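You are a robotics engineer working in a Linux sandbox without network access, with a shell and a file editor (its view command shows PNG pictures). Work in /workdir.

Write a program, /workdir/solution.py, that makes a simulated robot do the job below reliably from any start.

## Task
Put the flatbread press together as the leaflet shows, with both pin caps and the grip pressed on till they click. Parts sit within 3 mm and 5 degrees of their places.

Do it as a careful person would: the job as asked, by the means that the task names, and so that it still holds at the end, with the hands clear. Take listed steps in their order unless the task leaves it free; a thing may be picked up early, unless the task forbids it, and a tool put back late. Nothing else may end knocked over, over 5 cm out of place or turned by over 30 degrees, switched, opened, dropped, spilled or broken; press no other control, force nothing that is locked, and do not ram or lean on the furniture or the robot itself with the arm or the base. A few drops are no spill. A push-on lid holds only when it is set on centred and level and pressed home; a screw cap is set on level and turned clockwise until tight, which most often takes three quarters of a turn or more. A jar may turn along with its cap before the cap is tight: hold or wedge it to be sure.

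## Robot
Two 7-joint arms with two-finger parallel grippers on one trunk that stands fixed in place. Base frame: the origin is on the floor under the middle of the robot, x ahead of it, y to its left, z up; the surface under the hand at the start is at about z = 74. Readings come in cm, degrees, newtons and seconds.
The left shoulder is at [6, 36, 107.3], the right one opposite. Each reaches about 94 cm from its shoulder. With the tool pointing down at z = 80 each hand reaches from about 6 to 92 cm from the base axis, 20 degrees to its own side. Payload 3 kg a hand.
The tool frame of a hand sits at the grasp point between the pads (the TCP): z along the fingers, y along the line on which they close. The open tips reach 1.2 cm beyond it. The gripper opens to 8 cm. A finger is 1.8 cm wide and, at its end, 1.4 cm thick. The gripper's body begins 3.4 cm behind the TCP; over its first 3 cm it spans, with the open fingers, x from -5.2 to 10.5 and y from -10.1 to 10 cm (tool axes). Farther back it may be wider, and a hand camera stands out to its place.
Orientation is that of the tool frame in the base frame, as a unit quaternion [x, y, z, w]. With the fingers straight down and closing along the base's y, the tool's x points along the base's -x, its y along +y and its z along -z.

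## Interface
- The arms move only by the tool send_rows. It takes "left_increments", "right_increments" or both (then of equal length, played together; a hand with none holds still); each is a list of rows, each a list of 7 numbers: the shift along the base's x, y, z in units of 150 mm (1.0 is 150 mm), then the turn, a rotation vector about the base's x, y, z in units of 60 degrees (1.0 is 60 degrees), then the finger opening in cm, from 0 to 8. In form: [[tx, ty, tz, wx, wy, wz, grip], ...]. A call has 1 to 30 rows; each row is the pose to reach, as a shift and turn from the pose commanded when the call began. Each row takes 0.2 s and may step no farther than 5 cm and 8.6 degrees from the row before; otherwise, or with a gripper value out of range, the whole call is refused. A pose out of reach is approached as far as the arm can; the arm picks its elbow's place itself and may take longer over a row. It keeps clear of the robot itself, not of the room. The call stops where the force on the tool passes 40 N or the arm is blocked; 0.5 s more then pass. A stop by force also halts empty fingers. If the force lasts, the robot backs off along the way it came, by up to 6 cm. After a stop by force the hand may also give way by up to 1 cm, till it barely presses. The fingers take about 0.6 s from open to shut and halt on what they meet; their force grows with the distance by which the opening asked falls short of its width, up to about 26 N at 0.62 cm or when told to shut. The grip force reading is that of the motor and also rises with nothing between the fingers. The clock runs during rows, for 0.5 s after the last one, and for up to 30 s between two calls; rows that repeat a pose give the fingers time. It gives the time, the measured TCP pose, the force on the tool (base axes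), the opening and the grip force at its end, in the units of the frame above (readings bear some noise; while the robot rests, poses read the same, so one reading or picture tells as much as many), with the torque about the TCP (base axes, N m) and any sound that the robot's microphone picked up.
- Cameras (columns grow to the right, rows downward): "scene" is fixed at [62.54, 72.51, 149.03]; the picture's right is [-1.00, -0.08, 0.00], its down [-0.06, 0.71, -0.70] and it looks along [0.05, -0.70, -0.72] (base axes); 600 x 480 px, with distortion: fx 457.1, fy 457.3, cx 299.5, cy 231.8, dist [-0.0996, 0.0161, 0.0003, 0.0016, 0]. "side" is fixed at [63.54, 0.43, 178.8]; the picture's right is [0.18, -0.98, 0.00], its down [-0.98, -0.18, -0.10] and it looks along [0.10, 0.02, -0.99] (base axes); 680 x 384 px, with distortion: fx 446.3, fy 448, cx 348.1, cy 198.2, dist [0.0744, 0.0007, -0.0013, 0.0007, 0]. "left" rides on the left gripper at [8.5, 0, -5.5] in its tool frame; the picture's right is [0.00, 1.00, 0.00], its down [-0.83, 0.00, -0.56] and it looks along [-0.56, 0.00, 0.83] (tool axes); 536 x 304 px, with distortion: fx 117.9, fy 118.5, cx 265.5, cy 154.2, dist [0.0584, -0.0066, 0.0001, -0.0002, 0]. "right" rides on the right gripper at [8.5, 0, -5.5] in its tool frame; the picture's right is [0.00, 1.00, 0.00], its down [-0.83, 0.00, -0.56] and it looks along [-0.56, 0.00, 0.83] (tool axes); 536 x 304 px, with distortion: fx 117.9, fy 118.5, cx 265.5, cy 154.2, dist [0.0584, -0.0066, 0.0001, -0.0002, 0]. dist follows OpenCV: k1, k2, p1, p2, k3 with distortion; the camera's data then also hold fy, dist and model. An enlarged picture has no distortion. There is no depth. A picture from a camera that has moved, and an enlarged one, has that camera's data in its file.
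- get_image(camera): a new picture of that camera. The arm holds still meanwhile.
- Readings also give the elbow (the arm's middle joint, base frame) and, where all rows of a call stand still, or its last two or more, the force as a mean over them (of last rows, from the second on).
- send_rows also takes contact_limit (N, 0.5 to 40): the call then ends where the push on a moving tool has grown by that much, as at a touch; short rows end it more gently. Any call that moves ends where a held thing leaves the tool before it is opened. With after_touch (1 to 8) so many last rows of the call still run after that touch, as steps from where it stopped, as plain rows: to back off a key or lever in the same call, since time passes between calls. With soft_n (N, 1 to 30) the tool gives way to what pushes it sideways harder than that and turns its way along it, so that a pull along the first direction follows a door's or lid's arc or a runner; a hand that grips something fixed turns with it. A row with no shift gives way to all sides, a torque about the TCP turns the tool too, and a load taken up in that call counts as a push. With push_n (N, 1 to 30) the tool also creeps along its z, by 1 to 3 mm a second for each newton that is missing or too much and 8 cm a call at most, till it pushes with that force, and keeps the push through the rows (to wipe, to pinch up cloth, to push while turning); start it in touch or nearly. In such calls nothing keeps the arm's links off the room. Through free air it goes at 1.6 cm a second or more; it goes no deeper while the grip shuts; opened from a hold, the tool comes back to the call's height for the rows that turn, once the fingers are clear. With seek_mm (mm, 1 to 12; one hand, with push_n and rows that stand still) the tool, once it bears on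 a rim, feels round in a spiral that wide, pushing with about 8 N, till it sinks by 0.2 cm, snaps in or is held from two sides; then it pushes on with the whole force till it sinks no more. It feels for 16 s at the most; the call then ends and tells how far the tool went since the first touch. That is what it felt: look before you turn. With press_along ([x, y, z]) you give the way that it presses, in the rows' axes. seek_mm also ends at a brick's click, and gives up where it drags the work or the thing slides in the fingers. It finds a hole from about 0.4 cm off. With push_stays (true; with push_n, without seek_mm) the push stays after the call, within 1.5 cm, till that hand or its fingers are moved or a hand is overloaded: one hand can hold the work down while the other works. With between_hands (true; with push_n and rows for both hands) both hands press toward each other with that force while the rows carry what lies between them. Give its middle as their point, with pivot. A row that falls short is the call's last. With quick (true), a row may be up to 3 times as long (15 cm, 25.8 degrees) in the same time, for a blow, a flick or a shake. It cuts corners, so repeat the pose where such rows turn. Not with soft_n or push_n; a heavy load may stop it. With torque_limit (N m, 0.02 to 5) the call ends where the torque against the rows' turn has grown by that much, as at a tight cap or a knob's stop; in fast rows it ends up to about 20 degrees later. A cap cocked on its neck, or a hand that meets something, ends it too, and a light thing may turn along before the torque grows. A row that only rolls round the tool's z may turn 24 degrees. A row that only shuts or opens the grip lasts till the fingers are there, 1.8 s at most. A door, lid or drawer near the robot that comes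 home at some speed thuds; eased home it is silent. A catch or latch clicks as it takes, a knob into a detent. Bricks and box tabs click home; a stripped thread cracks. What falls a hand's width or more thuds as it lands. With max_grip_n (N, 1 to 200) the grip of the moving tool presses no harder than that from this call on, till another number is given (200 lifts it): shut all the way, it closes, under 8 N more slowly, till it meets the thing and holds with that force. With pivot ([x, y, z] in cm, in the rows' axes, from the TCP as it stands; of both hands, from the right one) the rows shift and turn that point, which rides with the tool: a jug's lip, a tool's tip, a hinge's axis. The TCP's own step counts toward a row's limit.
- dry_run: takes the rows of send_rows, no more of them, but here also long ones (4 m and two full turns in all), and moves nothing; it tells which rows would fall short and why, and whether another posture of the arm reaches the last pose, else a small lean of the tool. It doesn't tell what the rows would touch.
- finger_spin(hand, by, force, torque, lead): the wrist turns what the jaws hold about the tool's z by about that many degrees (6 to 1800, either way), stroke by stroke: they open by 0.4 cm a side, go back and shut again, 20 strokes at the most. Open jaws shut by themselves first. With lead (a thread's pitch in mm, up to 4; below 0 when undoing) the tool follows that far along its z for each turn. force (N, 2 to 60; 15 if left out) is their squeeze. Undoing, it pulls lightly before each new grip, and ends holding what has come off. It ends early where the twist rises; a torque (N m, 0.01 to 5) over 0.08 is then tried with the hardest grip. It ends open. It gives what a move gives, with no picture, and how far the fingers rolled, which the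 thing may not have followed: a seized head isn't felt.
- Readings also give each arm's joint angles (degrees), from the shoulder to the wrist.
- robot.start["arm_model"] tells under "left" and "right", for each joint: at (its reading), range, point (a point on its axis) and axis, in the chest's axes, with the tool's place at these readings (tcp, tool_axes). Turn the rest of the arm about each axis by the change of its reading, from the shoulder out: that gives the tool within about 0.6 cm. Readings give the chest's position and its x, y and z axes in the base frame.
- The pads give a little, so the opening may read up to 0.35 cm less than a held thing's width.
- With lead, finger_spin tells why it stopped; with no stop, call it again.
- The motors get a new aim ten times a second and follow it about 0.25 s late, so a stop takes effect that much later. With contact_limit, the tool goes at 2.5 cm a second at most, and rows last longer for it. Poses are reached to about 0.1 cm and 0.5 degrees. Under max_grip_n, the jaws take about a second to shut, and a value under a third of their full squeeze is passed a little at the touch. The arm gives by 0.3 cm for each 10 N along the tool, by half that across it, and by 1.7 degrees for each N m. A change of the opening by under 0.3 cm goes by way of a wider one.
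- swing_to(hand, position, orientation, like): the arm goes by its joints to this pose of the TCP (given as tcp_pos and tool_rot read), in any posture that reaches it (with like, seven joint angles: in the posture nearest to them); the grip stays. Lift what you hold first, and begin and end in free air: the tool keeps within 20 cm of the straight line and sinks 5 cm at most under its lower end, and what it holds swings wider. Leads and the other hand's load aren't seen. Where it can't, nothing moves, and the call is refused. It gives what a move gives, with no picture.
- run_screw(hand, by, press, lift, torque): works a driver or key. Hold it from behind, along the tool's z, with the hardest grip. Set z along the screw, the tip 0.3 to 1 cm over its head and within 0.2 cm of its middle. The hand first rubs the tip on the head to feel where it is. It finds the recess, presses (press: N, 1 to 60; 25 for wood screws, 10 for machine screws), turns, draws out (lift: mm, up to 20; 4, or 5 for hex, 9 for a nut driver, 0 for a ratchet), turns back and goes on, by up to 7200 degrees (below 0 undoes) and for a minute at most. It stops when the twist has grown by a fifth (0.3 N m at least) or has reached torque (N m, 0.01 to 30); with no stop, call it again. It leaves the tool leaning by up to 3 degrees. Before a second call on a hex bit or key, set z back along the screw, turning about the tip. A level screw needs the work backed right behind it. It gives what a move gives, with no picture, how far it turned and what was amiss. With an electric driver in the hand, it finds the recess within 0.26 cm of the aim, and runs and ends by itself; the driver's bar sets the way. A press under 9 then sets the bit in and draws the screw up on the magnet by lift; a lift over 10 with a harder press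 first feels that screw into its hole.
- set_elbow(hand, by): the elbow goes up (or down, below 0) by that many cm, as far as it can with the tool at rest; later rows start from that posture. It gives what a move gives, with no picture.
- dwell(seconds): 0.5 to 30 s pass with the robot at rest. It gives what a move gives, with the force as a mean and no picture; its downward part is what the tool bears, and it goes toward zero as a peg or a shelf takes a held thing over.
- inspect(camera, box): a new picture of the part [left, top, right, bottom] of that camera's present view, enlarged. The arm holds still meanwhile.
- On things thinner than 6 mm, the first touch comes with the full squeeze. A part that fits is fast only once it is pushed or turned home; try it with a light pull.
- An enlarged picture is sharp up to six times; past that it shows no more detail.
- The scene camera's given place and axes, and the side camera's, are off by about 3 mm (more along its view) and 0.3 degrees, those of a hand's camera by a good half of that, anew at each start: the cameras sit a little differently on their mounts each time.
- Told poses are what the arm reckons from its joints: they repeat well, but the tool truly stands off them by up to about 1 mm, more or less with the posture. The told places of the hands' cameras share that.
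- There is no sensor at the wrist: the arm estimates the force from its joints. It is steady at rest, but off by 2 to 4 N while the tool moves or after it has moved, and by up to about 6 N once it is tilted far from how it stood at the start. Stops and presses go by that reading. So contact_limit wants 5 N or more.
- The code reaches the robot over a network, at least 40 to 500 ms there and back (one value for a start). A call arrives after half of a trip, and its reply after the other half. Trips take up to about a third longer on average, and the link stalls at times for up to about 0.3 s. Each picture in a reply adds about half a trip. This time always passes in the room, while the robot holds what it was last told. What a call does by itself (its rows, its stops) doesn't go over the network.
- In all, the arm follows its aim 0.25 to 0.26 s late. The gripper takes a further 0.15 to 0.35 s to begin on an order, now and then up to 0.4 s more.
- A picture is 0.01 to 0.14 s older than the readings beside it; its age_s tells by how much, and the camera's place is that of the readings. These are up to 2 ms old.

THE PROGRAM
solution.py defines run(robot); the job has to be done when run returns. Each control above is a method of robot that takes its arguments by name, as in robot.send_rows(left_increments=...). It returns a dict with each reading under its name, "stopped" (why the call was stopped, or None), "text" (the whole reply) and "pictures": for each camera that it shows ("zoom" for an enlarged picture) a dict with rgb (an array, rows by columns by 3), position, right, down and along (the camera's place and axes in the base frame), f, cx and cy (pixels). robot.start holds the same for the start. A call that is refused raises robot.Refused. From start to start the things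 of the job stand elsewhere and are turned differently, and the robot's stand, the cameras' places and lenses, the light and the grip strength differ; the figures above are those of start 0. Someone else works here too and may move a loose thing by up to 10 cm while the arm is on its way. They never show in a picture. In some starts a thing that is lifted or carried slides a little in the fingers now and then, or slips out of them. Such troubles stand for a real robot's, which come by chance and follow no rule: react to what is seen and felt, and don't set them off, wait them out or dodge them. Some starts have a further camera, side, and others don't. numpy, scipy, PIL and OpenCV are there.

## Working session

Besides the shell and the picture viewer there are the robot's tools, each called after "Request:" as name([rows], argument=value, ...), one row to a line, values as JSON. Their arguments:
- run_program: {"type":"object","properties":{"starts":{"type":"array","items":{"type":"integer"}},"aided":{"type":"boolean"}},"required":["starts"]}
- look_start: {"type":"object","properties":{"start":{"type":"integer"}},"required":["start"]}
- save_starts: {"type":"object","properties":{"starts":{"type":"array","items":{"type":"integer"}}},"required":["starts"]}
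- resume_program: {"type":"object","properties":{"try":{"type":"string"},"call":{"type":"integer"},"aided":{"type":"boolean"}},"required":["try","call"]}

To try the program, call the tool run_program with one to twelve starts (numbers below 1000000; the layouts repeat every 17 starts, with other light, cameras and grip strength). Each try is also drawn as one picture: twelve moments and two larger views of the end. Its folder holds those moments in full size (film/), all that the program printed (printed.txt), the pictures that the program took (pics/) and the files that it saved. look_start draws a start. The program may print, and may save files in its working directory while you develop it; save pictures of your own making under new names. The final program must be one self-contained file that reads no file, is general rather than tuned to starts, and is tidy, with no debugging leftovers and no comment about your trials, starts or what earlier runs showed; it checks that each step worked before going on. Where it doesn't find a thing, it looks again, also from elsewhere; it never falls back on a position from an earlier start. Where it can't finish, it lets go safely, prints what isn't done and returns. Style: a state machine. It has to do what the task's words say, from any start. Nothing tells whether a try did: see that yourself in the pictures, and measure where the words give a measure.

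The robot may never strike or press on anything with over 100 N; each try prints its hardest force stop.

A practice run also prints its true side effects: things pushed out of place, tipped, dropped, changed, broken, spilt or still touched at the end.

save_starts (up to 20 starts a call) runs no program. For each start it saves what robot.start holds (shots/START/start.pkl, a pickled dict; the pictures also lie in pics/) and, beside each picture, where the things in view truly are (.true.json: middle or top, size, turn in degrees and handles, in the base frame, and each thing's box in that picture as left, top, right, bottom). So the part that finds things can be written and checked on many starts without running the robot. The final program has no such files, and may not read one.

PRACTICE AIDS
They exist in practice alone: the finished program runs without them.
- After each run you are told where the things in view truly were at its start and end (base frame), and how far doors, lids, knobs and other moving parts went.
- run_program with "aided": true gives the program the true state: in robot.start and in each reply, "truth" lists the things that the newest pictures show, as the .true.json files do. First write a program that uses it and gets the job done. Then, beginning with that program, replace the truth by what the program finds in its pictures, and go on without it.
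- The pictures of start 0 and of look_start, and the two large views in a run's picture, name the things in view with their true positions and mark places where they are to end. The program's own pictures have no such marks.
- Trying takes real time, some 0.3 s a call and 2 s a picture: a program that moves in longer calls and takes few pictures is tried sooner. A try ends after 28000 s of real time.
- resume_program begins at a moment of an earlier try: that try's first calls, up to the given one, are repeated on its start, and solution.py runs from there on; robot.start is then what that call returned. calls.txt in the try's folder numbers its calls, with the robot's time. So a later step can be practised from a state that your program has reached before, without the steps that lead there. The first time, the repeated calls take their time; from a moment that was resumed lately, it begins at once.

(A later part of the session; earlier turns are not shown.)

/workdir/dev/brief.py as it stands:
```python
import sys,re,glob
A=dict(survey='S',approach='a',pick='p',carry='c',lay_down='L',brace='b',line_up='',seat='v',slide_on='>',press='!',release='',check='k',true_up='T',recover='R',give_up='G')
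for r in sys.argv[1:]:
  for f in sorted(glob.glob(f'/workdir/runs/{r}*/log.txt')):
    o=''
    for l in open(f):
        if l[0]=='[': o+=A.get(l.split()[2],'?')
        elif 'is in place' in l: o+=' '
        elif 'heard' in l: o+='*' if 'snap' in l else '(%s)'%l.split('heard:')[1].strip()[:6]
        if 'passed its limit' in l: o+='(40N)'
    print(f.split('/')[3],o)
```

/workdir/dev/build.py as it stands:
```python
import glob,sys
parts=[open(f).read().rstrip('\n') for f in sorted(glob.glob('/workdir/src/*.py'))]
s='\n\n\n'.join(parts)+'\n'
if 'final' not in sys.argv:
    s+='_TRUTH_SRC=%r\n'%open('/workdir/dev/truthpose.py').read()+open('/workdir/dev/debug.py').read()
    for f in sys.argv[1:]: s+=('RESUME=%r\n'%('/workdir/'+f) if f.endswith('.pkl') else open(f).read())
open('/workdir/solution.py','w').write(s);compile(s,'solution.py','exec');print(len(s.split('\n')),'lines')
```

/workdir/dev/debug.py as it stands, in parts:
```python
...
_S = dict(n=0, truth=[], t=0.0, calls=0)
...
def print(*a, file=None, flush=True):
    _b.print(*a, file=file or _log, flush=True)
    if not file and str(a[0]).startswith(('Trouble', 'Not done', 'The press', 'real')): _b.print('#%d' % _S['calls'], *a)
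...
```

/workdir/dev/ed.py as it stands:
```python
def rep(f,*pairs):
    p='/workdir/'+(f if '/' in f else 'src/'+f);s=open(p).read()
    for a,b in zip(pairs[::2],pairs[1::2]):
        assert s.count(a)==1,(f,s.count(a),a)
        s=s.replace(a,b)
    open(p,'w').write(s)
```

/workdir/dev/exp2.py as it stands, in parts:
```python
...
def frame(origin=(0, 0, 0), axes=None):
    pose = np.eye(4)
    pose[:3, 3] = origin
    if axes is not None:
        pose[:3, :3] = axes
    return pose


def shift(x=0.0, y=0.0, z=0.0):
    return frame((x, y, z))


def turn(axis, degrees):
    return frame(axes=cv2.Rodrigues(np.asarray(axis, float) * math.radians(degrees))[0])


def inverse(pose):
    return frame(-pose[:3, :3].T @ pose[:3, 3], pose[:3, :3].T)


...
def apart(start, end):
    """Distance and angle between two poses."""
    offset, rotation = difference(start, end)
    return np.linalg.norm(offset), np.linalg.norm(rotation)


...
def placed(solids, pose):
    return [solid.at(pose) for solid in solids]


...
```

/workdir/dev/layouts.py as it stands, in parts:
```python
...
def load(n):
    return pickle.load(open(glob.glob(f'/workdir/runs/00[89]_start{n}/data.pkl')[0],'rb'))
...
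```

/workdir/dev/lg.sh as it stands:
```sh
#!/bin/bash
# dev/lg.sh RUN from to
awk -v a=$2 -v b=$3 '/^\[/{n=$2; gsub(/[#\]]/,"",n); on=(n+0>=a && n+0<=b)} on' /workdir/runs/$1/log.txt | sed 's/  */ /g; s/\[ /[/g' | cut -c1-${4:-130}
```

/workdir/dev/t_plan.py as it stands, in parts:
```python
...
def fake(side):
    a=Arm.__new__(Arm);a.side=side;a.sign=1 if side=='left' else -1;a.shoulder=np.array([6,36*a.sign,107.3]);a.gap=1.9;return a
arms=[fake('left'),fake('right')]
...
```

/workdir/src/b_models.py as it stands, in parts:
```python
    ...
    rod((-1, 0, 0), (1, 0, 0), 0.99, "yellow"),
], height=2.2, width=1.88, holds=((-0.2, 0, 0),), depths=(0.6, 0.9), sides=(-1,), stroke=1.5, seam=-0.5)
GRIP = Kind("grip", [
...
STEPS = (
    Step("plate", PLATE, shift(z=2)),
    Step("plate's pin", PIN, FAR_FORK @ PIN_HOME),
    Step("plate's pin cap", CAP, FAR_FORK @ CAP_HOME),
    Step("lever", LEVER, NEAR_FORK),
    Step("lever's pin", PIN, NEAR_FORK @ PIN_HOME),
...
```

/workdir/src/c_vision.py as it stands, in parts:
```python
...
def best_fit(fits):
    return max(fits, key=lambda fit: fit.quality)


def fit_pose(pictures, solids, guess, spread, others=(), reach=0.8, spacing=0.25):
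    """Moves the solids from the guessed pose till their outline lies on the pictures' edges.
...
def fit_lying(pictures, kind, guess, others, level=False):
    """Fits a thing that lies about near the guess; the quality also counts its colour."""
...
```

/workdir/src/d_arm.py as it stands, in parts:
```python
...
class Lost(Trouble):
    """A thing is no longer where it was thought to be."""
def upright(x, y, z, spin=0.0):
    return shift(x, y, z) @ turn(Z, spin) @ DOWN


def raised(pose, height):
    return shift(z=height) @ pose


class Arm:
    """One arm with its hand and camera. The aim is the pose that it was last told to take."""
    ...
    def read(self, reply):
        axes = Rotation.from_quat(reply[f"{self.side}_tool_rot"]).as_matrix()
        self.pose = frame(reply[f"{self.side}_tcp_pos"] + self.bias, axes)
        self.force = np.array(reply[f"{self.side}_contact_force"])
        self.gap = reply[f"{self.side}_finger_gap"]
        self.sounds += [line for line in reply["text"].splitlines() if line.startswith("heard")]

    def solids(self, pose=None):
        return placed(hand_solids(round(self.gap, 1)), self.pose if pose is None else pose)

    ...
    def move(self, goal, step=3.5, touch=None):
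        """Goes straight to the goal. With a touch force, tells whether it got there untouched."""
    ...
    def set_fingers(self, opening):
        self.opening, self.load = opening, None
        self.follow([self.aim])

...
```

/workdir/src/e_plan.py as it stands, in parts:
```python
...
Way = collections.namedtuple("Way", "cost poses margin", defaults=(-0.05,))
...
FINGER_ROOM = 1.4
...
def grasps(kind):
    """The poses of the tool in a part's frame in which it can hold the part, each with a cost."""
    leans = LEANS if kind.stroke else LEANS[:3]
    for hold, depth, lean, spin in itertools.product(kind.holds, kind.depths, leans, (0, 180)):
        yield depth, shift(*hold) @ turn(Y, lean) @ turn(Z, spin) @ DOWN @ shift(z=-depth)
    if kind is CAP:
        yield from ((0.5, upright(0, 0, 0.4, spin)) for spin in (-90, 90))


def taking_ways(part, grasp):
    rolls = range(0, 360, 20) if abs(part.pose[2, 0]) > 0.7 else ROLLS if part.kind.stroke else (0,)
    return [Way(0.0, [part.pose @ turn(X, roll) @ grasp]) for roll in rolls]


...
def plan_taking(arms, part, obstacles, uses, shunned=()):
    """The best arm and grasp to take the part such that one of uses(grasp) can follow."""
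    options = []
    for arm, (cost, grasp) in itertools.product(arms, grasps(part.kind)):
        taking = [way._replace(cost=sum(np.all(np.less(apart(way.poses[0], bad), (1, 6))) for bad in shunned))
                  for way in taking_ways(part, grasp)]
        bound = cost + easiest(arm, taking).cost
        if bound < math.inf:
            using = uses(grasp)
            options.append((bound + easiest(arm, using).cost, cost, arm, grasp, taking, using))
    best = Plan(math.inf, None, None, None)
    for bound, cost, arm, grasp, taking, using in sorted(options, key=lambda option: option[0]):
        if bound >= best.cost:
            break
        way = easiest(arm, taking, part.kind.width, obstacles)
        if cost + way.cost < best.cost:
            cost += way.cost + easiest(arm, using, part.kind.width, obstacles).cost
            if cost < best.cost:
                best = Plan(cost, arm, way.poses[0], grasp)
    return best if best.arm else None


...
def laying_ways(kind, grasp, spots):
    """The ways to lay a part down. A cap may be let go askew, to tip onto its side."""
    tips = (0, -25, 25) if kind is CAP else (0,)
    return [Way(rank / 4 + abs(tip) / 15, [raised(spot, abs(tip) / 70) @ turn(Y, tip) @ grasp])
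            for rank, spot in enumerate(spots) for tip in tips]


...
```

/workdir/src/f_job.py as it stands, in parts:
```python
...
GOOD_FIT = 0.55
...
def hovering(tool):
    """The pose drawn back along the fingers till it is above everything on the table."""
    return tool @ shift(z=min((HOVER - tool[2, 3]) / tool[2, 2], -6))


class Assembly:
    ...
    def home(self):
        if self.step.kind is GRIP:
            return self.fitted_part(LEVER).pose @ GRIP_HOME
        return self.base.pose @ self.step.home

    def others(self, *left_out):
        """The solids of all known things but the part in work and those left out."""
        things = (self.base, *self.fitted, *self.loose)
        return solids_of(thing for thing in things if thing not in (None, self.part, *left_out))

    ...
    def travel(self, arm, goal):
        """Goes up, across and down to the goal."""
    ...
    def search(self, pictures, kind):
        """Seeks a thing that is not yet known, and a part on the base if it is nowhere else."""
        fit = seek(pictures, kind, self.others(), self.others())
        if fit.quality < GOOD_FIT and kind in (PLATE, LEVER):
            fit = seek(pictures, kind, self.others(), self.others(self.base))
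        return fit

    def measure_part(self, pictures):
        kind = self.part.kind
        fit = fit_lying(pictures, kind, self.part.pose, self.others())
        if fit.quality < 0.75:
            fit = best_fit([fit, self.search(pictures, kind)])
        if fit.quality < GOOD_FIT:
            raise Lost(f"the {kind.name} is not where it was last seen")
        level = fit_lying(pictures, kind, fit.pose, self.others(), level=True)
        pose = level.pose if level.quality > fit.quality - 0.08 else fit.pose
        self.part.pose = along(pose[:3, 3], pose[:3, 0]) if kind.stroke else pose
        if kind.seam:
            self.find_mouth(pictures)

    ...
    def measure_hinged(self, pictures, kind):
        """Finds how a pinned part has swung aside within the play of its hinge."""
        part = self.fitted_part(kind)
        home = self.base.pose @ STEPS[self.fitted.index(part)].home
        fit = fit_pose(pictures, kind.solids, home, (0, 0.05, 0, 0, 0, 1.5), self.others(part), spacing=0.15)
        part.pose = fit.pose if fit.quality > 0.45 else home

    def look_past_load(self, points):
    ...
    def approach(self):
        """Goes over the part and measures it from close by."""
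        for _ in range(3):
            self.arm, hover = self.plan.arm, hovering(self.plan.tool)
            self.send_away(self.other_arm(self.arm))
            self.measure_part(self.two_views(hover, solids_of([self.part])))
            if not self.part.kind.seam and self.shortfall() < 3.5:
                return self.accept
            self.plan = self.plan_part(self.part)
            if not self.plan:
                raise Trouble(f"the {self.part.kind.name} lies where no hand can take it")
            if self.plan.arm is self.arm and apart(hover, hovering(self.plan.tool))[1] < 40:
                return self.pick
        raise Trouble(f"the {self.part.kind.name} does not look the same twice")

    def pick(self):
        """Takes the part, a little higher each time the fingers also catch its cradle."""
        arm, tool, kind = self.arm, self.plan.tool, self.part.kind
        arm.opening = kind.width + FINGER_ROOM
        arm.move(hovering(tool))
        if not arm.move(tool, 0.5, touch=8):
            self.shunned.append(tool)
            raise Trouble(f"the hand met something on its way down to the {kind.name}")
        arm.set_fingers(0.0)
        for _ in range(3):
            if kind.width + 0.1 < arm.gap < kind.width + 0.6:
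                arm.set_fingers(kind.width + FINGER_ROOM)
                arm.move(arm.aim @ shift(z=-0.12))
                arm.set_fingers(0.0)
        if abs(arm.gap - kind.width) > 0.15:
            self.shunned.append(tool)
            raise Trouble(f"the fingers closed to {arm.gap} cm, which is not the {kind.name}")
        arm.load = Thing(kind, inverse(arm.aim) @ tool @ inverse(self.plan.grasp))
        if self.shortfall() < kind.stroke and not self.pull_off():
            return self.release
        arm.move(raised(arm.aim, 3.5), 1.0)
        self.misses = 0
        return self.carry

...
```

```bash
cd /workdir && for s in 40 47 49; do echo == $s; sed -n "/lever's pin cap is in place/,\$p" runs/022_start$s/log.txt | grep -E "pick|lay_down|part v|hinged|true_up" | sed 's/  */ /g' | cut -c1-125; done; dev/lg.sh 022_start38 20 28; grep -E "^#2[5-8] " runs/022_start38/follow.txt | sed 's/  */ /g' | cut -c1-80
```

```text
== 40
 part v60 q0.99/155 grip [ 78.93 -17.18 76.74] h177.0 p0.0 ERR [-0.12 0.11 -0.26] (-93.0,91) mouth 0.01/-0.33
 part v62 q0.90/152 grip [ 79.07 -17.31 76.85] h177.3 p1.2 ERR [ 0.02 -0.02 -0.15] (-93.0,91) mouth 0.93/0.00
 part v64 q0.99/154 grip [ 78.87 -17.22 76.65] h177.0 p0.0 ERR [-0.18 0.07 -0.35] (-93.0,91) mouth 0.01/-0.33
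[419s #233] pick right cost 9.3 lean [ 4. -0.] spin 177
[428s #238] lay_down 
 part v67 q0.96/152 grip [ 79.2 -17.1 76.72] h177.2 p0.0 ERR [ 0.05 0.09 -0.28] (-93.0,90) mouth 0.75/0.00
 part v69 q1.00/154 grip [ 78.97 -17.11 76.85] h177.2 p-0.0 ERR [-0.18 0.08 -0.15] (-93.0,90) mouth 0.01/-0.34
 part v71 q0.94/153 grip [ 79.17 -17.14 76.79] h177.2 p0.0 ERR [ 0.02 0.06 -0.21] (-93.0,90) mouth 0.66/0.00
[464s #257] pick right cost 9.4 lean [ 4. -0.] spin -3
[474s #262] lay_down 
 part v74 q0.97/166 grip [66.95 1.02 74.96] h179.8 p-0.0 ERR [-0. 0.02 -0.24] (-90.0,89) mouth 0.11/0.03
[495s #272] pick left cost 3.5 lean [ -0. -10.] spin -180
 hinged v77 q0.92/413 lever [-10.4 0.02 6.6 ] h-0.0 p-0.0 ERR [ 0. 0.12 -0.1 ] (-90.0,90)
 part v80 q0.99/161 grip [81.83 13.56 80.4 ] h-179.7 p0.0 ERR [-0.02 -0.14 -0.2 ] (-90.0,90) mouth 0.03/0.03
[529s #296] true_up 
 hinged v82 q0.97/624 plate [-0. 0.04 2. ] h0.3 p-0.0 ERR [ 0.05 -0.15 -0.1 ] (-90.0,0)
 hinged v82 q0.87/386 lever [-10.4 0.04 6.6 ] h0.5 p-0.0 ERR [ 0.05 -0.07 -0.1 ] (-90.0,90)
 hinged v84 q0.95/623 plate [-0. 0.04 2. ] h-1.5 p-0.0 ERR [ 0.07 -0.15 -0.1 ] (-90.0,0)
 hinged v84 q0.88/391 lever [-10.4 -0.04 6.6 ] h0.1 p-0.0 ERR [ 0.07 -0.07 -0.1 ] (-90.0,90)
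== 47
 part v54 q0.93/151 grip [ 82.79 -23.66 76.84] h-159.6 p1.2 ERR [-0.07 -0.01 -0.17] (-69.0,91) mouth 1.19/0.01
 part v56 q0.92/161 grip [ 82.76 -23.67 76.8 ] h-159.4 p0.0 ERR [-0.1 -0.02 -0.2 ] (-69.0,91) mouth 0.21/0.01
[376s #198] pick right cost 9.5 lean [ 4. -9.] spin 201
[387s #203] lay_down 
 part v59 q0.90/167 grip [ 59.53 -11.48 75.05] h179.2 p-0.0 ERR [-0.12 0.02 -0.15] (-91.0,89) mouth 0.08/0.01
[415s #215] pick left cost 2.8 lean [ -0. -20.] spin -181
 hinged v62 q0.86/386 lever [-10.4 0.04 6.6 ] h0.2 p-0.0 ERR [ 0.03 -0. -0.1 ] (-90.0,90)
 part v65 q0.94/163 grip [81.82 3.63 80.51] h180.0 p-0.0 ERR [-0.03 0.03 -0.09] (-90.0,90) mouth 0.13/0.02
[455s #238] true_up 
 hinged v67 q0.98/623 plate [ 0. -0.01 2. ] h-0.5 p-0.0 ERR [-0.2 0.06 -0.1 ] (-90.0,0)
 hinged v67 q0.88/393 lever [-10.4 0.03 6.6 ] h0.2 p-0.0 ERR [-0.1 0.04 -0.1 ] (-90.0,90)
== 49
 part v54 q0.95/158 grip [ 82.33 -30.31 76.85] h172.1 p-0.0 ERR [-0.02 0.07 -0.15] (-98.0,91) mouth 0.16/0.01
[321s #194] pick right cost 9.9 lean [ -3. -20.] spin 172
[331s #199] lay_down 
 part v57 q0.83/166 grip [59.49 -7.41 75.15] h-179.8 p-0.0 ERR [-0.06 0.09 -0.05] (-89.0,89) mouth 0.18/0.01
[356s #211] pick left cost 2.8 lean [ 0. -20.] spin -180
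 hinged v60 q0.90/405 lever [-10.4 0.08 6.6 ] h0.3 p-0.0 ERR [-0.06 0.19 -0.1 ] (-89.0,90)
 part v63 q0.96/165 grip [81.84 3.82 80.34] h-179.4 p0.0 ERR [-0.01 0.02 -0.26] (-89.0,90) mouth 0.11/0.02
[390s #234] true_up 
 hinged v65 q0.99/621 plate [0. 0.08 2. ] h-1.1 p0.0 ERR [-0.08 0.05 -0.1 ] (-90.0,0)
 hinged v65 q0.95/387 lever [-10.4 0.09 6.6 ] h0.7 p-0.0 ERR [ 0.02 0.03 -0.1 ] (-89.0,90)
 hinged v67 q0.99/623 plate [-0. -0.06 2. ] h-0.2 p-0.0 ERR [-0.03 0.04 -0.1 ] (-90.0,0)
 hinged v67 q0.96/387 lever [-10.4 0.01 6.6 ] h-0.5 p0.0 ERR [-0.03 0.04 -0.1 ] (-90.0,90)
 hinged v69 q0.99/616 plate [-0. -0.04 2. ] h0.3 p0.0 ERR [-0.07 0.04 -0.1 ] (-90.0,0)
 hinged v69 q0.96/398 lever [-10.4 -0.01 6.6 ] h0.0 p0.0 ERR [ 0.03 0.07 -0.1 ] (-90.0,90)
[56s #22] pick left cost 0.2 lean [0. -0.] spin -176
 #24 l [67.92, 34.58, 76.46] F [0.3, 0.0, 0.5] gap 2.77 0.1 
 #25 l [67.92, 34.6, 76.49] gap 1.4 22.2
 #26 l [67.9, 34.71, 79.94] gap 1.4 21.9
[66s #26] carry 
 load v11 q0.99/392 off [-0.03 0.01 0.09] h-0.1 p0.4 ERR [0.03 -0.04 -0.11] (-86.0,0)
 #28 l [71.78, 24.35, 82.72] F [0.1, 1.1, 0.2] gap 0.0 16.8 ['stopped in row 6 (left hand): the held thing left the tool; the comm
Trouble: the plate slipped out of the fingers.
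[69s #28] recover 
#25 pick l 1 by [0. 0. 0.] [0. 0. 0.] err [ 0.05 -0.15 -0.01] [-0. 0. 0.22] F [ 
#26 pick l 4 by [0. 0. 3.5] [0. 0. 0.] err [ 0.03 -0.04 -0.06] [-0.12 0.11 0.22]
#28 carry l 6 by [ 4.64 -12.05 3.22] [ 0.06 0.32 -3.79] err [-0.79 1.82 -0.48] [
```

```bash
cd /workdir && python3 - <<'E'
exec(open('dev/ed.py').read())
rep('b_models.py',"holds=((-0.2, 0, 0),), depths=(0.6, 0.9), sides=(-1,), stroke=1.5, seam=-0.5)","holds=((-0.2, 0, 0), (0.4, 0, 0), (-0.4, 0, 0)), depths=(0.6, 0.9), sides=(-1,),\n    stroke=1.5, seam=-0.5)")
rep('e_plan.py',
'''        yield depth, shift(*hold)''','''        yield depth + kind.holds.index(hold) / 5, shift(*hold)''',
'''        taking = [way._replace(cost=sum(np.all(np.less(apart(way.poses[0], bad), (1, 6))) for bad in shunned))
                  for way in taking_ways(part, grasp)]
''','''        taking = taking_ways(arm, part, grasp, shunned)
''',
'''def taking_ways(part, grasp):
''','''def taking_ways(arm, part, grasp, shunned):
    """The ways to get that grasp. Turning the hand far costs a little, and what has failed before more."""
''',
'''    return [Way(0.0, [part.pose @ turn(X, roll) @ grasp]) for roll in rolls]''',
'''    tools = (part.pose @ turn(X, roll) @ grasp for roll in rolls)
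    return [Way(np.abs(tool - arm.aim)[:3, :3].max() / 4 + sum(np.abs(tool - bad)[:3, :3].max() < 0.1 for bad in shunned),
                [tool]) for tool in tools]''',
'''    return [Way(rank / 4 + abs(tip) / 15, [raised(spot, abs(tip) / 70) @ turn(Y, tip) @ grasp])
            for rank, spot in enumerate(spots) for tip in tips]''',
'''    return [Way(rank / 4 + abs(tip) / 15 + 8 * fall, [raised(spot, abs(tip) / 70 + fall) @ turn(Y, tip) @ grasp])
            for rank, spot in enumerate(spots) for tip in tips for fall in (0, 0.2, 0.4)]''')
rep('f_job.py',
'''        if fit.quality < 0.75:
            fit = best_fit([fit, self.search(pictures, kind)])
        if fit.quality < GOOD_FIT:
            raise Lost(f"the {kind.name} is not where it was last seen")
        level = fit_lying(pictures, kind, fit.pose, self.others(), level=True)
''','''        if fit.quality < 0.75:
            fit = best_fit([fit, self.search(pictures, kind)])
        level = fit_lying(pictures, kind, fit.pose, self.others(), level=True)
        if max(fit.quality, level.quality) < GOOD_FIT:
            raise Lost(f"the {kind.name} is not where it was last seen")
''',
'''        home = self.base.pose @ STEPS[self.fitted.index(part)].home
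        fit = fit_pose(pictures, kind.solids, home, (0, 0.05, 0, 0, 0, 1.5), self.others(part), spacing=0.15)
        part.pose = fit.pose if fit.quality > 0.45 else home
''','''        home, hinge = self.base.pose @ STEPS[self.fitted.index(part)].home, frame(kind.solids[1].pose[:3, 3])
        fit = fit_pose(pictures, placed(kind.solids, inverse(hinge)), home @ hinge, (0, 0.05, 0, 0, 0, 1.5),
                       self.others(part), spacing=0.15)
        part.pose = fit.pose @ inverse(hinge) if fit.quality > 0.45 else home
''',
'''        for _ in range(3):
            self.arm, hover''','''        for leeway in (40, 180, 180):
            self.arm, hover''',
"hovering(self.plan.tool))[1] < 40:","hovering(self.plan.tool))[1] <= leeway:",
'''        arm.opening = kind.width + FINGER_ROOM
        arm.move(hovering(tool))
''','''        self.travel(arm, hovering(tool))
        arm.set_fingers(kind.width + FINGER_ROOM)
''')
s=open('dev/t_plan.py').read().replace("a.gap=1.9;","a.gap=1.9;a.aim=upright(57,43*a.sign,88);")
open('dev/t_plan.py','w').write(s)
E
cat > dev/drops.py <<'E'
# test aid: lets go of the load at random moments (stands in for slips)
import random as _rnd
MOST_TROUBLES = 6
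_D = dict(rng=None, left=None, load=None, done=set())
_follow3 = Arm.follow
def _follow4(self, poses, **o):
    job = _S.get('job')
    if _D['rng'] is None: _D['rng'] = _rnd.Random(str(self.robot.start['left_tcp_pos']) + str(self.robot.start['pictures']['left']['rgb'].sum()))
    rng = _D['rng']
    if self.load and self.load is not _D['load']:
        _D['load'] = self.load; n = len(job.fitted); _D['left'] = None
        if n not in _D['done'] and rng.random() < DROP.get(self.load.kind.name, 0):
            d = apart(self.aim @ self.load.pose, job.home())[0]
            _D['left'] = rng.uniform(1, d + 16)
        if rng.random() < 0.7: _D['done'].add(n)
    if self.load and _D['left'] is not None and not o:
        last = self.aim
        for i, p in enumerate(poses):
            _D['left'] -= apart(last, p)[0]; last = p
            if _D['left'] < 0:
                _D['left'] = None; w = self.load.kind.width
                rows = self.rows(poses[:i + 1] + [p] * 8)
                for r in rows[i:i + 4]: r[-1] = w + 1.0
                reply = self.robot.send_rows(**{f"{self.side}_increments": rows})
                self.read(reply); self.aim = self.pose
                print('Trouble? DROPPED', self.load.kind.name, _S.get('state'), p[:3, 3])
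                return _follow3(self, [self.aim])
    return _follow3(self, poses, **o)
Arm.follow = _follow4
E
echo "DROP=dict(plate=1,lever=1,pin=.35,cap=.35,grip=.7)" > /tmp/dr.py
python3 dev/t_plan.py 5; python3 dev/build.py dev/drops.py /tmp/dr.py
```

```text
5 plate RELAY l (0,0|-48) [64.5 28. ] l 0.7 (0,0|-180) (0,0|-180) rest0.0 0s
5 plate's pin r 2.6 (9,0|95) (10,-15|91) rest0.7 0s
5 plate's pin cap l 2.2 (-9,-8|-89) (-10,-11|-91) rest0.0 brace 1.4 (25,-9|92) 0s
5 lever r 1.0 (0,0|5) (0,0|0) rest0.0 0s
5 lever's pin r 1.3 (0,0|95) (0,0|90) rest0.7 0s
5 lever's pin cap l 1.7 (0,-15|-89) (0,0|-90) rest0.0 brace 0.7 (25,0|90) 0s
5 grip r 6.2 (2,-29|184) (18,-30|174) rest0.0 1s
1569 lines
```

Request:
run_program(starts=[51,52,53,54,58,60], aided=true)

```text
start 51: the program ran to its end; ended at 881 s after 485 calls; force stops 0; side effects: none; picture: runs/023_start51/film.png
truly, at the start (base frame, cm): press plate middle [68.3, 33.1, 76.0], turned -96.0 degrees; press lever middle [79.2, -12.1, 77.0], turned -117.0 degrees; hinge pin middle [71.9, -21.9, 77.0], turned -123.0 degrees; hinge pin middle [65.2, -18.5, 77.0], turned -123.0 degrees; pin cap middle [83.2, 23.8, 76.6], turned 89.0 degrees; pin cap middle [83.3, 30.8, 76.6], turned 89.0 degrees; lever grip middle [81.1, -24.4, 77.0], turned -117.0 degrees; parts board middle [75.5, -18.7, 75.5], turned -117.0 degrees; press base middle [72.0, 8.5, 77.8], turned -90.0 degrees; cap rest middle [83.3, 27.3, 75.1], turned -91.0 degrees
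truly, at the end (base frame, cm): press plate middle [73.8, 8.5, 78.0], turned -90.0 degrees; press lever middle [71.5, 8.6, 80.6], turned -90.0 degrees; hinge pin middle [82.4, 8.4, 77.5], turned 180.0 degrees; hinge pin middle [61.6, 8.4, 80.6], turned -138.0 degrees; pin cap middle [61.6, 12.2, 80.6], turned -180.0 degrees; pin cap middle [82.4, 12.2, 77.5], turned 180.0 degrees; lever grip middle [82.0, 8.6, 80.6], turned -90.0 degrees; parts board middle [75.5, -18.7, 75.5], turned -117.0 degrees; cap rest middle [86.0, 27.2, 75.1], turned -82.0 degrees; press base middle [72.0, 8.5, 77.8], turned -90.0 degrees
#29 Trouble? DROPPED plate carry [72.6  22.47 83.22]
#30 Trouble: the plate slipped out of the fingers.
#124 Trouble? DROPPED cap carry [83.33 21.54 82.86]
#125 Trouble: the cap slipped out of the fingers.
#151 Trouble? DROPPED cap carry [77.01 20.66 79.98]
#152 Trouble: the cap slipped out of the fingers.
#216 Trouble? DROPPED lever carry [75.74 -9.71 81.82]
#217 Trouble: the lever slipped out of the fingers.
#296 Trouble? DROPPED cap carry [61.58 14.32 87.22]
#297 Trouble: the cap slipped out of the fingers.
#325 Trouble: the cap does not look the same twice.
#342 Trouble: the cap does not look the same twice.
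#359 Trouble: the cap does not look the same twice.
#376 Trouble: the cap does not look the same twice.
#485 The press is put together.
#485 real 892s cpu 222s pictures 141

start 52: the program ran to its end; ended at 1056 s after 602 calls; force stops 0; side effects: none; picture: runs/023_start52/film.png
truly, at the start (base frame, cm): press plate middle [65.0, 30.5, 76.0], turned 161.0 degrees; press lever middle [74.1, -13.5, 77.0], turned -68.0 degrees; hinge pin middle [76.8, -25.4, 77.0], turned -74.0 degrees; hinge pin middle [69.8, -28.2, 77.0], turned -74.0 degrees; pin cap middle [84.3, 31.6, 76.6], turned 109.0 degrees; pin cap middle [82.0, 38.2, 76.6], turned 109.0 degrees; lever grip middle [84.6, -20.1, 77.0], turned -68.0 degrees
truly, at the end (base frame, cm): press plate middle [73.7, 8.5, 78.0], turned -90.0 degrees; press lever middle [71.6, 8.7, 80.9], turned 0.0 degrees; hinge pin middle [82.4, 8.3, 77.5], turned 180.0 degrees; hinge pin middle [59.5, -3.7, 74.7], turned 171.0 degrees; pin cap middle [84.1, 31.4, 76.6], turned 18.0 degrees; pin cap middle [82.4, 12.1, 77.5], turned 180.0 degrees; lever grip middle [84.6, -20.2, 77.0], turned -68.0 degrees; cap rest middle [83.0, 34.8, 75.1], turned -72.0 degrees; parts board middle [76.7, -20.6, 75.5], turned -68.0 degrees; press base middle [72.0, 8.5, 77.8], turned -90.0 degrees
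#31 Trouble? DROPPED plate carry [72.48 13.31 84.61]
#32 Trouble: the plate slipped out of the fingers.
#160 Trouble? DROPPED lever line_up [69.63  8.36 86.58]
#161 Trouble: the lever slipped out of the fingers.
#194 Trouble: no lever lies where a hand can take it.
#245 Trouble: the fingers closed to 1.92 cm, which is not the lever.
#267 Trouble: the fingers closed to 1.92 cm, which is not the lever.
#289 Trouble: the fingers closed to 1.16 cm, which is not the lever.
#351 Trouble: the pin does not go into its place.
#411 Trouble: the pin does not go into its place.
#472 Trouble: the pin does not go into its place.
#532 Trouble: the pin does not go into its place.
#539 Trouble: no grasp was found in which the pin can be fitted.
#596 Trouble: the pin does not go into its place.
#596 Not done: lever's pin, lever's pin cap, grip
#602 real 1179s cpu 378s pictures 149

start 53: the program ran to its end; ended at 827 s after 436 calls; force stops 0; side effects: none; picture: runs/023_start53/film.png
truly, at the start (base frame, cm): press plate middle [65.5, 36.6, 76.0], turned 145.0 degrees; press lever middle [74.4, -13.6, 77.0], turned -97.0 degrees; hinge pin middle [71.0, -25.3, 77.0], turned -102.0 degrees; hinge pin middle [63.5, -24.4, 77.0], turned -102.0 degrees; pin cap middle [84.8, 30.0, 76.6], turned 86.0 degrees; pin cap middle [85.3, 36.9, 76.6], turned 86.0 degrees; lever grip middle [80.4, -24.4, 77.0], turned -97.0 degrees; parts board middle [73.3, -21.0, 75.5], turned -97.0 degrees; press base middle [72.0, 8.5, 77.8], turned -90.0 degrees
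truly, at the end (base frame, cm): press plate middle [73.7, 8.6, 78.0], turned -90.0 degrees; press lever middle [71.5, 8.5, 80.6], turned -90.0 degrees; hinge pin middle [82.4, 8.4, 77.5], turned -180.0 degrees; hinge pin middle [61.6, 8.3, 80.6], turned -175.0 degrees; pin cap middle [61.6, 12.1, 80.6], turned 0.0 degrees; pin cap middle [82.4, 12.2, 77.5], turned -180.0 degrees; lever grip middle [82.0, 8.6, 80.6], turned -87.0 degrees; parts board middle [73.3, -21.0, 75.5], turned -97.0 degrees; cap rest middle [85.2, 33.5, 75.1], turned -97.0 degrees; press base middle [72.0, 8.5, 77.8], turned -90.0 degrees
#31 Trouble? DROPPED plate carry [72.67 20.07 83.59]
#32 Trouble: the plate slipped out of the fingers.
#63 Trouble? DROPPED plate line_up [72.66  8.56 81.23]
#64 Trouble: the plate slipped out of the fingers.
#126 Trouble? DROPPED cap pick [85.3  37.25 78.97]
#127 Trouble: the cap slipped out of the fingers.
#201 Trouble? DROPPED lever line_up [69.62  8.45 86.5 ]
#202 Trouble: the lever slipped out of the fingers.
#281 Trouble? DROPPED pin carry [61.82 -2.35 84.77]
#282 Trouble: the pin slipped out of the fingers.
#368 Trouble? DROPPED grip lay_down [ 77.67 -20.5   80.68]
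#369 Trouble: the grip slipped out of the fingers.
#436 The press is put together.
#436 real 902s cpu 279s pictures 127

start 54: the program ran to its end; ended at 515 s after 295 calls; force stops 1, the hardest at 40 N; side effects: none; picture: runs/023_start54/film.png
truly, at the start (base frame, cm): press plate middle [68.0, 37.7, 76.0], turned 103.0 degrees; press lever middle [71.6, -7.0, 77.0], turned -98.0 degrees; hinge pin middle [67.9, -18.6, 77.0], turned -104.0 degrees; hinge pin middle [60.5, -17.5, 77.0], turned -104.0 degrees; pin cap middle [85.5, 31.9, 76.6], turned 86.0 degrees; pin cap middle [85.9, 38.9, 76.6], turned 86.0 degrees; lever grip middle [77.4, -17.9, 77.0], turned -98.0 degrees; parts board middle [70.3, -14.4, 75.5], turned -98.0 degrees; press base middle [72.0, 13.5, 77.8], turned -90.0 degrees
truly, at the end (base frame, cm): press plate middle [73.7, 13.5, 78.0], turned -90.0 degrees; press lever middle [71.5, 13.5, 80.6], turned -90.0 degrees; hinge pin middle [61.6, 13.4, 80.5], turned -2.0 degrees; hinge pin middle [82.4, 13.3, 77.5], turned -180.0 degrees; pin cap middle [61.6, 17.2, 80.5], turned -180.0 degrees; pin cap middle [82.4, 17.1, 77.5], turned 0.0 degrees; lever grip middle [82.0, 13.5, 80.6], turned -90.0 degrees; cap rest middle [85.8, 35.3, 75.1], turned -93.0 degrees; parts board middle [70.3, -14.3, 75.5], turned -98.0 degrees; press base middle [72.0, 13.5, 77.8], turned -90.0 degrees
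#28 Trouble? DROPPED plate carry [69.5  36.78 80.3 ]
#29 Trouble: the plate slipped out of the fingers.
#139 Trouble? DROPPED lever pick [69.62 -6.8  81.05]
#140 Trouble: the lever slipped out of the fingers.
#295 The press is put together.
#295 real 586s cpu 104s pictures 81

start 58: the program ran to its end; ended at 512 s after 255 calls; force stops 0; side effects: none; picture: runs/023_start58/film.png
truly, at the start (base frame, cm): press plate middle [66.6, 28.5, 76.0], turned -3.0 degrees; press lever middle [69.6, -13.6, 77.0], turned -77.0 degrees; hinge pin middle [70.4, -25.7, 77.0], turned -82.0 degrees; hinge pin middle [63.1, -27.4, 77.0], turned -82.0 degrees; pin cap middle [81.3, 19.5, 76.6], turned 90.0 degrees; pin cap middle [81.2, 26.5, 76.6], turned 90.0 degrees; lever grip middle [78.9, -21.7, 77.0], turned -77.0 degrees; parts board middle [71.1, -20.9, 75.5], turned -77.0 degrees; press base middle [72.0, 3.5, 77.8], turned -90.0 degrees; cap rest middle [81.3, 23.0, 75.1], turned -90.0 degrees
truly, at the end (base frame, cm): press plate middle [73.7, 3.5, 78.0], turned -90.0 degrees; press lever middle [70.9, -7.2, 75.0], turned 11.0 degrees; hinge pin middle [82.4, 3.3, 77.5], turned -180.0 degrees; hinge pin middle [63.1, -27.4, 77.0], turned -159.0 degrees; pin cap middle [81.2, 19.4, 76.6], turned 180.0 degrees; pin cap middle [82.4, 7.1, 77.5], turned -180.0 degrees; lever grip middle [79.0, -21.7, 77.0], turned -77.0 degrees; parts board middle [71.1, -20.9, 75.5], turned -77.0 degrees; cap rest middle [81.3, 22.9, 75.1], turned -90.0 degrees; press base middle [72.0, 3.5, 77.8], turned -90.0 degrees
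#32 Trouble? DROPPED plate carry [72.75 12.69 83.89]
#33 Trouble: the plate slipped out of the fingers.
#156 Trouble? DROPPED lever carry [ 69.04 -10.46  83.53]
#157 Trouble: the lever slipped out of the fingers.
#180 Trouble: the lever is not where it was last seen.
#198 Trouble: the lever is not where it was last seen.
#216 Trouble: the lever is not where it was last seen.
#234 Trouble: the lever is not where it was last seen.
#252 Trouble: the lever is not where it was last seen.
#252 Not done: lever, lever's pin, lever's pin cap, grip
#255 real 667s cpu 217s pictures 87

start 60: the program ran to its end; ended at 1088 s after 526 calls; force stops 0; side effects: none; picture: runs/023_start60/film.png
truly, at the start (base frame, cm): press plate middle [69.3, 30.1, 76.0], turned 6.0 degrees; press lever middle [74.1, -19.9, 77.0], turned -105.0 degrees; hinge pin middle [69.1, -31.0, 77.0], turned -110.0 degrees; hinge pin middle [61.8, -29.1, 77.0], turned -110.0 degrees; pin cap middle [83.5, 13.8, 76.6], turned 84.0 degrees; pin cap middle [84.3, 20.7, 76.6], turned 84.0 degrees; lever grip middle [78.6, -31.4, 77.0], turned -105.0 degrees; parts board middle [71.9, -27.1, 75.5], turned -105.0 degrees; cap rest middle [83.9, 17.2, 75.1], turned -96.0 degrees; press base middle [72.0, -1.5, 77.8], turned -90.0 degrees
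truly, at the end (base frame, cm): press plate middle [73.8, -1.6, 78.0], turned -90.0 degrees; press lever middle [71.6, -1.6, 80.6], turned -91.0 degrees; hinge pin middle [82.4, -1.6, 77.5], turned 180.0 degrees; hinge pin middle [61.6, -1.7, 80.5], turned 180.0 degrees; pin cap middle [82.4, 2.2, 77.5], turned 0.0 degrees; pin cap middle [61.6, 2.1, 80.5], turned 0.0 degrees; lever grip middle [82.0, -1.7, 80.6], turned -91.0 degrees; parts board middle [71.9, -27.1, 75.5], turned -105.0 degrees; cap rest middle [84.2, 17.4, 75.1], turned -97.0 degrees
#30 Trouble? DROPPED plate carry [72.64  3.13 84.64]
#31 Trouble: the plate slipped out of the fingers.
#65 Trouble: the base or the next part is not to be seen.
#120 Trouble? DROPPED pin carry [ 82.32 -12.4   81.85]
#121 Trouble: the pin slipped out of the fingers.
#206 Trouble? DROPPED lever carry [ 71.5  -17.96  82.06]
#207 Trouble: the lever slipped out of the fingers.
#308 Trouble: the pin does not go into its place.
#355 Trouble? DROPPED cap carry [74.84 13.91 83.37]
#356 Trouble: the cap slipped out of the fingers.
#439 Trouble? DROPPED grip carry [77.79 -0.76 89.12]
#440 Trouble: the grip slipped out of the fingers.
#526 The press is put together.
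#526 real 1044s cpu 264s pictures 153
```

```bash
cd /workdir
python3 dev/brief.py 023; grep -B5 -A2 "passed its limit" runs/023_start54/log.txt | sed 's/  */ /g' | cut -c1-130; dev/lg.sh 023_start51 309 326 | grep -v "seek v.. [lbgp]"; dev/lg.sh 023_start51 377 450 | grep -E "part v|pick|lay_down|load" | head -24; grep "cap rest" runs/023_start51/log.txt | sed 's/  */ /g'| cut -c1-60
```

```text
023_start51 SapcRSapcvk apc>k apcRSapcRSapcb>!*k apcRSapcvk apc>k apc(thud'])RSaRaRaRaRapcLapcb>!*k apcLapc>*!k T
023_start52 SapcRSapcvk apc>k apcb>!*k apcRSRSapRapRapRa apc>>>>>>>>RLapc>>>>>>>>RLapc>>>>>>>>RLapc>>>>>>>>RLRapc>>>>>>>>G
023_start53 SapcRSapcRSa apc>k apRSapcb>!*k apcRSapcvk apc(thud'])RSapc>k apcb>!*k apcLRSapcLapc>!*k T
023_start54 SapcRSapcvk apc>k apcb>!*k apRSapcvk apc>k ap(40N)cb>!*k apcLapc>*!k T
023_start58 SapcRSapcvk apc>k apcb>!*k apcRSaRSaRSaRSaRSaG
023_start60 SapcRSRSapcvk apcRSapc>k apcb>!*k apcRSapcvk apc>>>>>>>>RLapc>k apcRSapcLapcb>!*k apcRSapcLapc>*!k T
The lever's pin is in place.
[365s #207] approach 
 part v63 q0.85/67 cap [85.43 31.84 76.54] h-93.8 p0.0 ERR [ 0.03 -0.06 -0.06] (-4.0,90) mouth 0.37/-0.42
[375s #212] pick left cost 1.1 lean [-1. -8.] spin -94
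 #215 l [85.38, 32.06, 77.13] F [1.0, -0.7, -0.8] gap 3.33 0.0 
 #216 l [85.46, 32.07, 77.46] F [1.5, -0.7, 3.5] gap 1.9 29.7 ['stopped in row 1 (left hand): the force on the tool passed its lim
 #217 l [85.36, 32.12, 80.63] gap 1.9 29.5
[384s #217] carry 
[546s #310] approach 
 part v94 q1.00/112 cap [61.07 13.42 74.83] h-87.7 p-0.0 ERR [-0.03 -0.18 -0.17] (-178.0,87) mouth 0.14/-0.44
 part v96 q0.98/89 cap [61.08 13.63 74.89] h-86.7 p-5.1 ERR [-0.02 0.03 -0.11] (-178.0,87) mouth 0.36/0.02
 part v98 q1.00/112 cap [61.03 13.45 74.88] h-87.3 p-0.0 ERR [-0.07 -0.15 -0.12] (-178.0,87) mouth 0.10/-0.43
Trouble: the cap does not look the same twice.
[593s #325] recover 
 part v118 q1.00/112 cap [61.04 13.44 74.83] h-87.8 p-0.0 ERR [-0.06 -0.16 -0.17] (-178.0,87) mouth 0.13/-0.43
 part v120 q0.98/89 cap [61.1 13.7 74.75] h-87.5 p-4.2 ERR [0. 0.1 -0.25] (-178.0,87) mouth 0.37/0.01
[711s #388] pick right cost 11.6 lean [-16. -1.] spin 92
 load v121 q0.94/21 off [-0.01 -0.02 0.03] h-0.1 p0.1 ERR [-0.08 0.13 -0.3 ] (180.0,87)
[724s #394] lay_down 
 part v123 q0.95/112 cap [57.05 -9.79 74.87] h-89.6 p-0.0 ERR [-0.05 0.01 -0.13] (179.0,87) mouth 0.27/-0.41
[744s #405] pick left cost 0.7 lean [0. 0.] spin -90
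 load v124 q0.89/33 off [0.07 0.01 -0.08] h0.0 p-0.9 ERR [0.03 -0.08 -0.16] (179.0,87)
 load v125 q0.82/33 off [0.09 0.01 -0.1 ] h0.0 p-1.2 ERR [-0.04 -0.21 -0.13] (179.0,88)
 load v126 q0.90/34 off [0.09 -0. -0.09] h0.0 p-1.2 ERR [-0.06 -0.19 -0.19] (178.0,89)
 part v128 q0.96/112 cap [61.57 12.11 80.37] h-89.9 p-0.0 ERR [-0.03 -0.09 -0.13] (180.0,90) mouth 0.23/-0.40
 part v130 q0.97/135 grip [80.95 -24.28 76.89] h152.9 p1.1 ERR [-0.02 0.05 -0.12] (-117.0,91) mouth 1.17/0.00
[800s #439] pick right cost 10.2 lean [-9. -17.] spin -27
 load v131 q0.85/79 off [0.02 0.01 -0.03] h-0.5 p-0.5 ERR [-0. 0. -0.08] (-117.0,90)
[811s #445] lay_down 
 part v133 q0.90/164 grip [59.49 -2.09 75.13] h179.8 p0.0 ERR [-0.06 -0.09 -0.07] (-90.0,90) mouth 0.94/0.01
 seek v7 cap rest q0.98 [83.48 27.28 73.9 ] h179.6 p0.0 ERR 
 seek v16 cap rest q0.94 [85.75 27.22 73.9 ] h9.5 p-0.0 ERR 
 seek v42 cap rest q0.93 [85.97 27.22 73.9 ] h12.6 p-0.0 ERR
 seek v51 cap rest q0.92 [85.97 27.2 73.9 ] h-167.5 p0.0 ERR
 seek v67 cap rest q0.91 [85.95 27.18 73.9 ] h-167.5 p0.0 ER
 seek v91 cap rest q0.93 [86.39 27.2 73.9 ] h8.7 p-0.0 ERR [
```

```bash
cd /workdir && dev/lg.sh 023_start60 31 92 | grep -E "base|plate|pick"; dev/lg.sh 023_start60 240 275 | grep -v "^\[" | head -24;  dev/lg.sh 023_start60 276 335 | grep -E "TOUCH|part v" | cut -c1-100; dev/lg.sh 023_start60 328 335 | head
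```

```text
 seek v17 base q0.55 [71.97 -1.62 73.9 ] h0.2 p0.0 ERR [-0.03 -0.12 -0.05] (-90.0,0)
 seek v23 base q0.55 [71.91 -1.64 73.9 ] h-1.0 p-0.0 ERR [-0.09 -0.14 -0.05] (-90.0,0)
 seek v29 base q0.46 [71.93 -1.61 73.9 ] h0.2 p-0.0 ERR [-0.07 -0.11 -0.05] (-90.0,0)
Trouble: the base or the next part is not to be seen.
 seek v35 base q0.56 [71.97 -1.62 73.9 ] h0.3 p0.0 ERR [-0.03 -0.12 -0.05] (-90.0,0)
 seek v35 plate q0.36 [77.68 -25.93 72.94] h-135.7 p-5.2 ERR [2.63 -29.91 -3.23] (-90.0,0)
 seek v35 plate q0.95 [71.84 2.54 75.9 ] h-0.4 p-1.0 ERR [0.03 -0.12 -0.14] (-90.0,0)
 part v38 q0.98/209 plate [71.92 2.78 75.88] h-0.3 p0.0 ERR [0.07 0.07 -0.12] (-90.0,0)
[201s #84] pick left cost 0.5 lean [0. -0.] spin -180
 #245 r [69.56, -1.48, 83.19] F [-0.4, -1.7, -2.9] gap 1.59 33.3 
 #246 r [69.58, -1.53, 81.37] F [0.6, -0.9, -0.5] gap 1.59 33.0 
 part v86 q0.90/180 lever [61.58 -1.52 80.4 ] h-0.4 p-0.0 ERR [0.03 -0.09 -0.2 ] (-90.0,90)
 press v86 q0.96/516 [72.01 -1.61 73.9 ] h-0.0 p-0.0 ERR [0.01 -0.11 -0.05] (-90.0,0)
The lever is in place.
 part v88 q0.77/243 pin [82.21 -11.53 74.77] h90.1 p-0.0 ERR [0.01 -0.08 -0.03] (165.0,95)
 #261 r [82.18, -11.65, 75.6] F [-0.6, -0.4, 0.2] gap 3.3 0.2 
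 #262 r [82.19, -11.66, 75.62] gap 1.86 33.0
 #263 r [82.18, -11.68, 79.22] gap 1.89 32.8
 load v89 q0.86/19 off [-0. 0. 0.24] h0.0 p-16.3 ERR [-0. 0.06 0.29] (133.0,112)
 load v90 q1.00/17 off [0. 0. 0.27] h0.0 p-16.1 ERR [0.01 0.18 1.26] (135.0,111)
 press v90 q0.89/397 [72.01 -1.58 73.9 ] h1.0 p-0.0 ERR [0.01 -0.08 -0.05] (-90.0,0)
 load v91 q0.93/29 off [0.01 0. 0.25] h-0.0 p-16.5 ERR [-0.03 0.17 1.19] (136.0,112)
 press v91 q1.00/17 [72.01 -1.58 73.9 ] h1.0 p-0.0 ERR [0.01 -0.08 -0.05] (-90.0,0)
 #272 r [61.79, -11.36, 81.06] F [0.5, -2.8, -2.1] gap 1.89 33.0 ['TOUCH']
 #273 r [61.84, -12.65, 81.01] F [-0.7, 0.4, -1.1] gap 1.89 32.8 
 load v92 q0.98/29 off [0.01 -0.01 0.25] h-0.1 p-16.6 ERR [0.03 0.15 1.24] (137.0,111)
 press v92 q1.00/18 [72.01 -1.58 73.9 ] h1.0 p-0.0 ERR [0.01 -0.08 -0.05] (-90.0,0)
 #277 r [61.83, -11.37, 81.04] F [-0.3, -2.4, -1.6] gap 1.89 32.9 ['TOUCH']
 #278 r [61.87, -12.67, 81.05] F [-0.6, 0.2, -1.3] gap 1.89 32.8 
 #282 r [61.75, -11.28, 81.37] F [-0.6, -1.6, -0.2] gap 1.89 33.1 ['TOUCH']
 #287 r [61.8, -11.23, 80.87] F [-0.3, -1.1, -1.7] gap 1.89 33.4 ['TOUCH']
 #292 r [61.61, -11.16, 81.17] F [0.7, 0.2, -1.8] gap 1.89 32.4 ['TOUCH']
 #297 r [62.01, -11.09, 81.08] F [0.7, -1.3, -1.5] gap 1.89 33.0 ['TOUCH']
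 #302 r [61.8, -10.98, 81.49] F [-0.8, -1.0, -0.2] gap 1.89 33.4 ['TOUCH']
 #307 r [61.76, -10.88, 80.85] F [1.3, -0.5, -1.2] gap 1.89 33.5 ['TOUCH']
 part v100 q0.78/237 pin [57.05 -6.85 74.78] h91.3 p-4.8 ERR [0.08 -0.01 -0.19] (171.0,95)
[674s #330] line_up 
 load v103 q1.00/72 off [0.06 0.01 0.04] h-0.0 p0.2 ERR [0.04 0.1 -0.14] (-180.0,90)
 press v103 q0.97/48 [72.03 -1.71 73.9 ] h0.8 p-0.0 ERR [0.03 -0.21 -0.05] (-90.0,0)
[676s #332] slide_on 
 #334 r [61.68, -6.65, 81.28] F [-2.6, -3.3, -3.7] gap 1.89 32.6 
 #335 r [61.68, -6.23, 81.3] F [-3.4, -3.8, -2.9] gap 1.89 32.8 
[685s #335] release 
```

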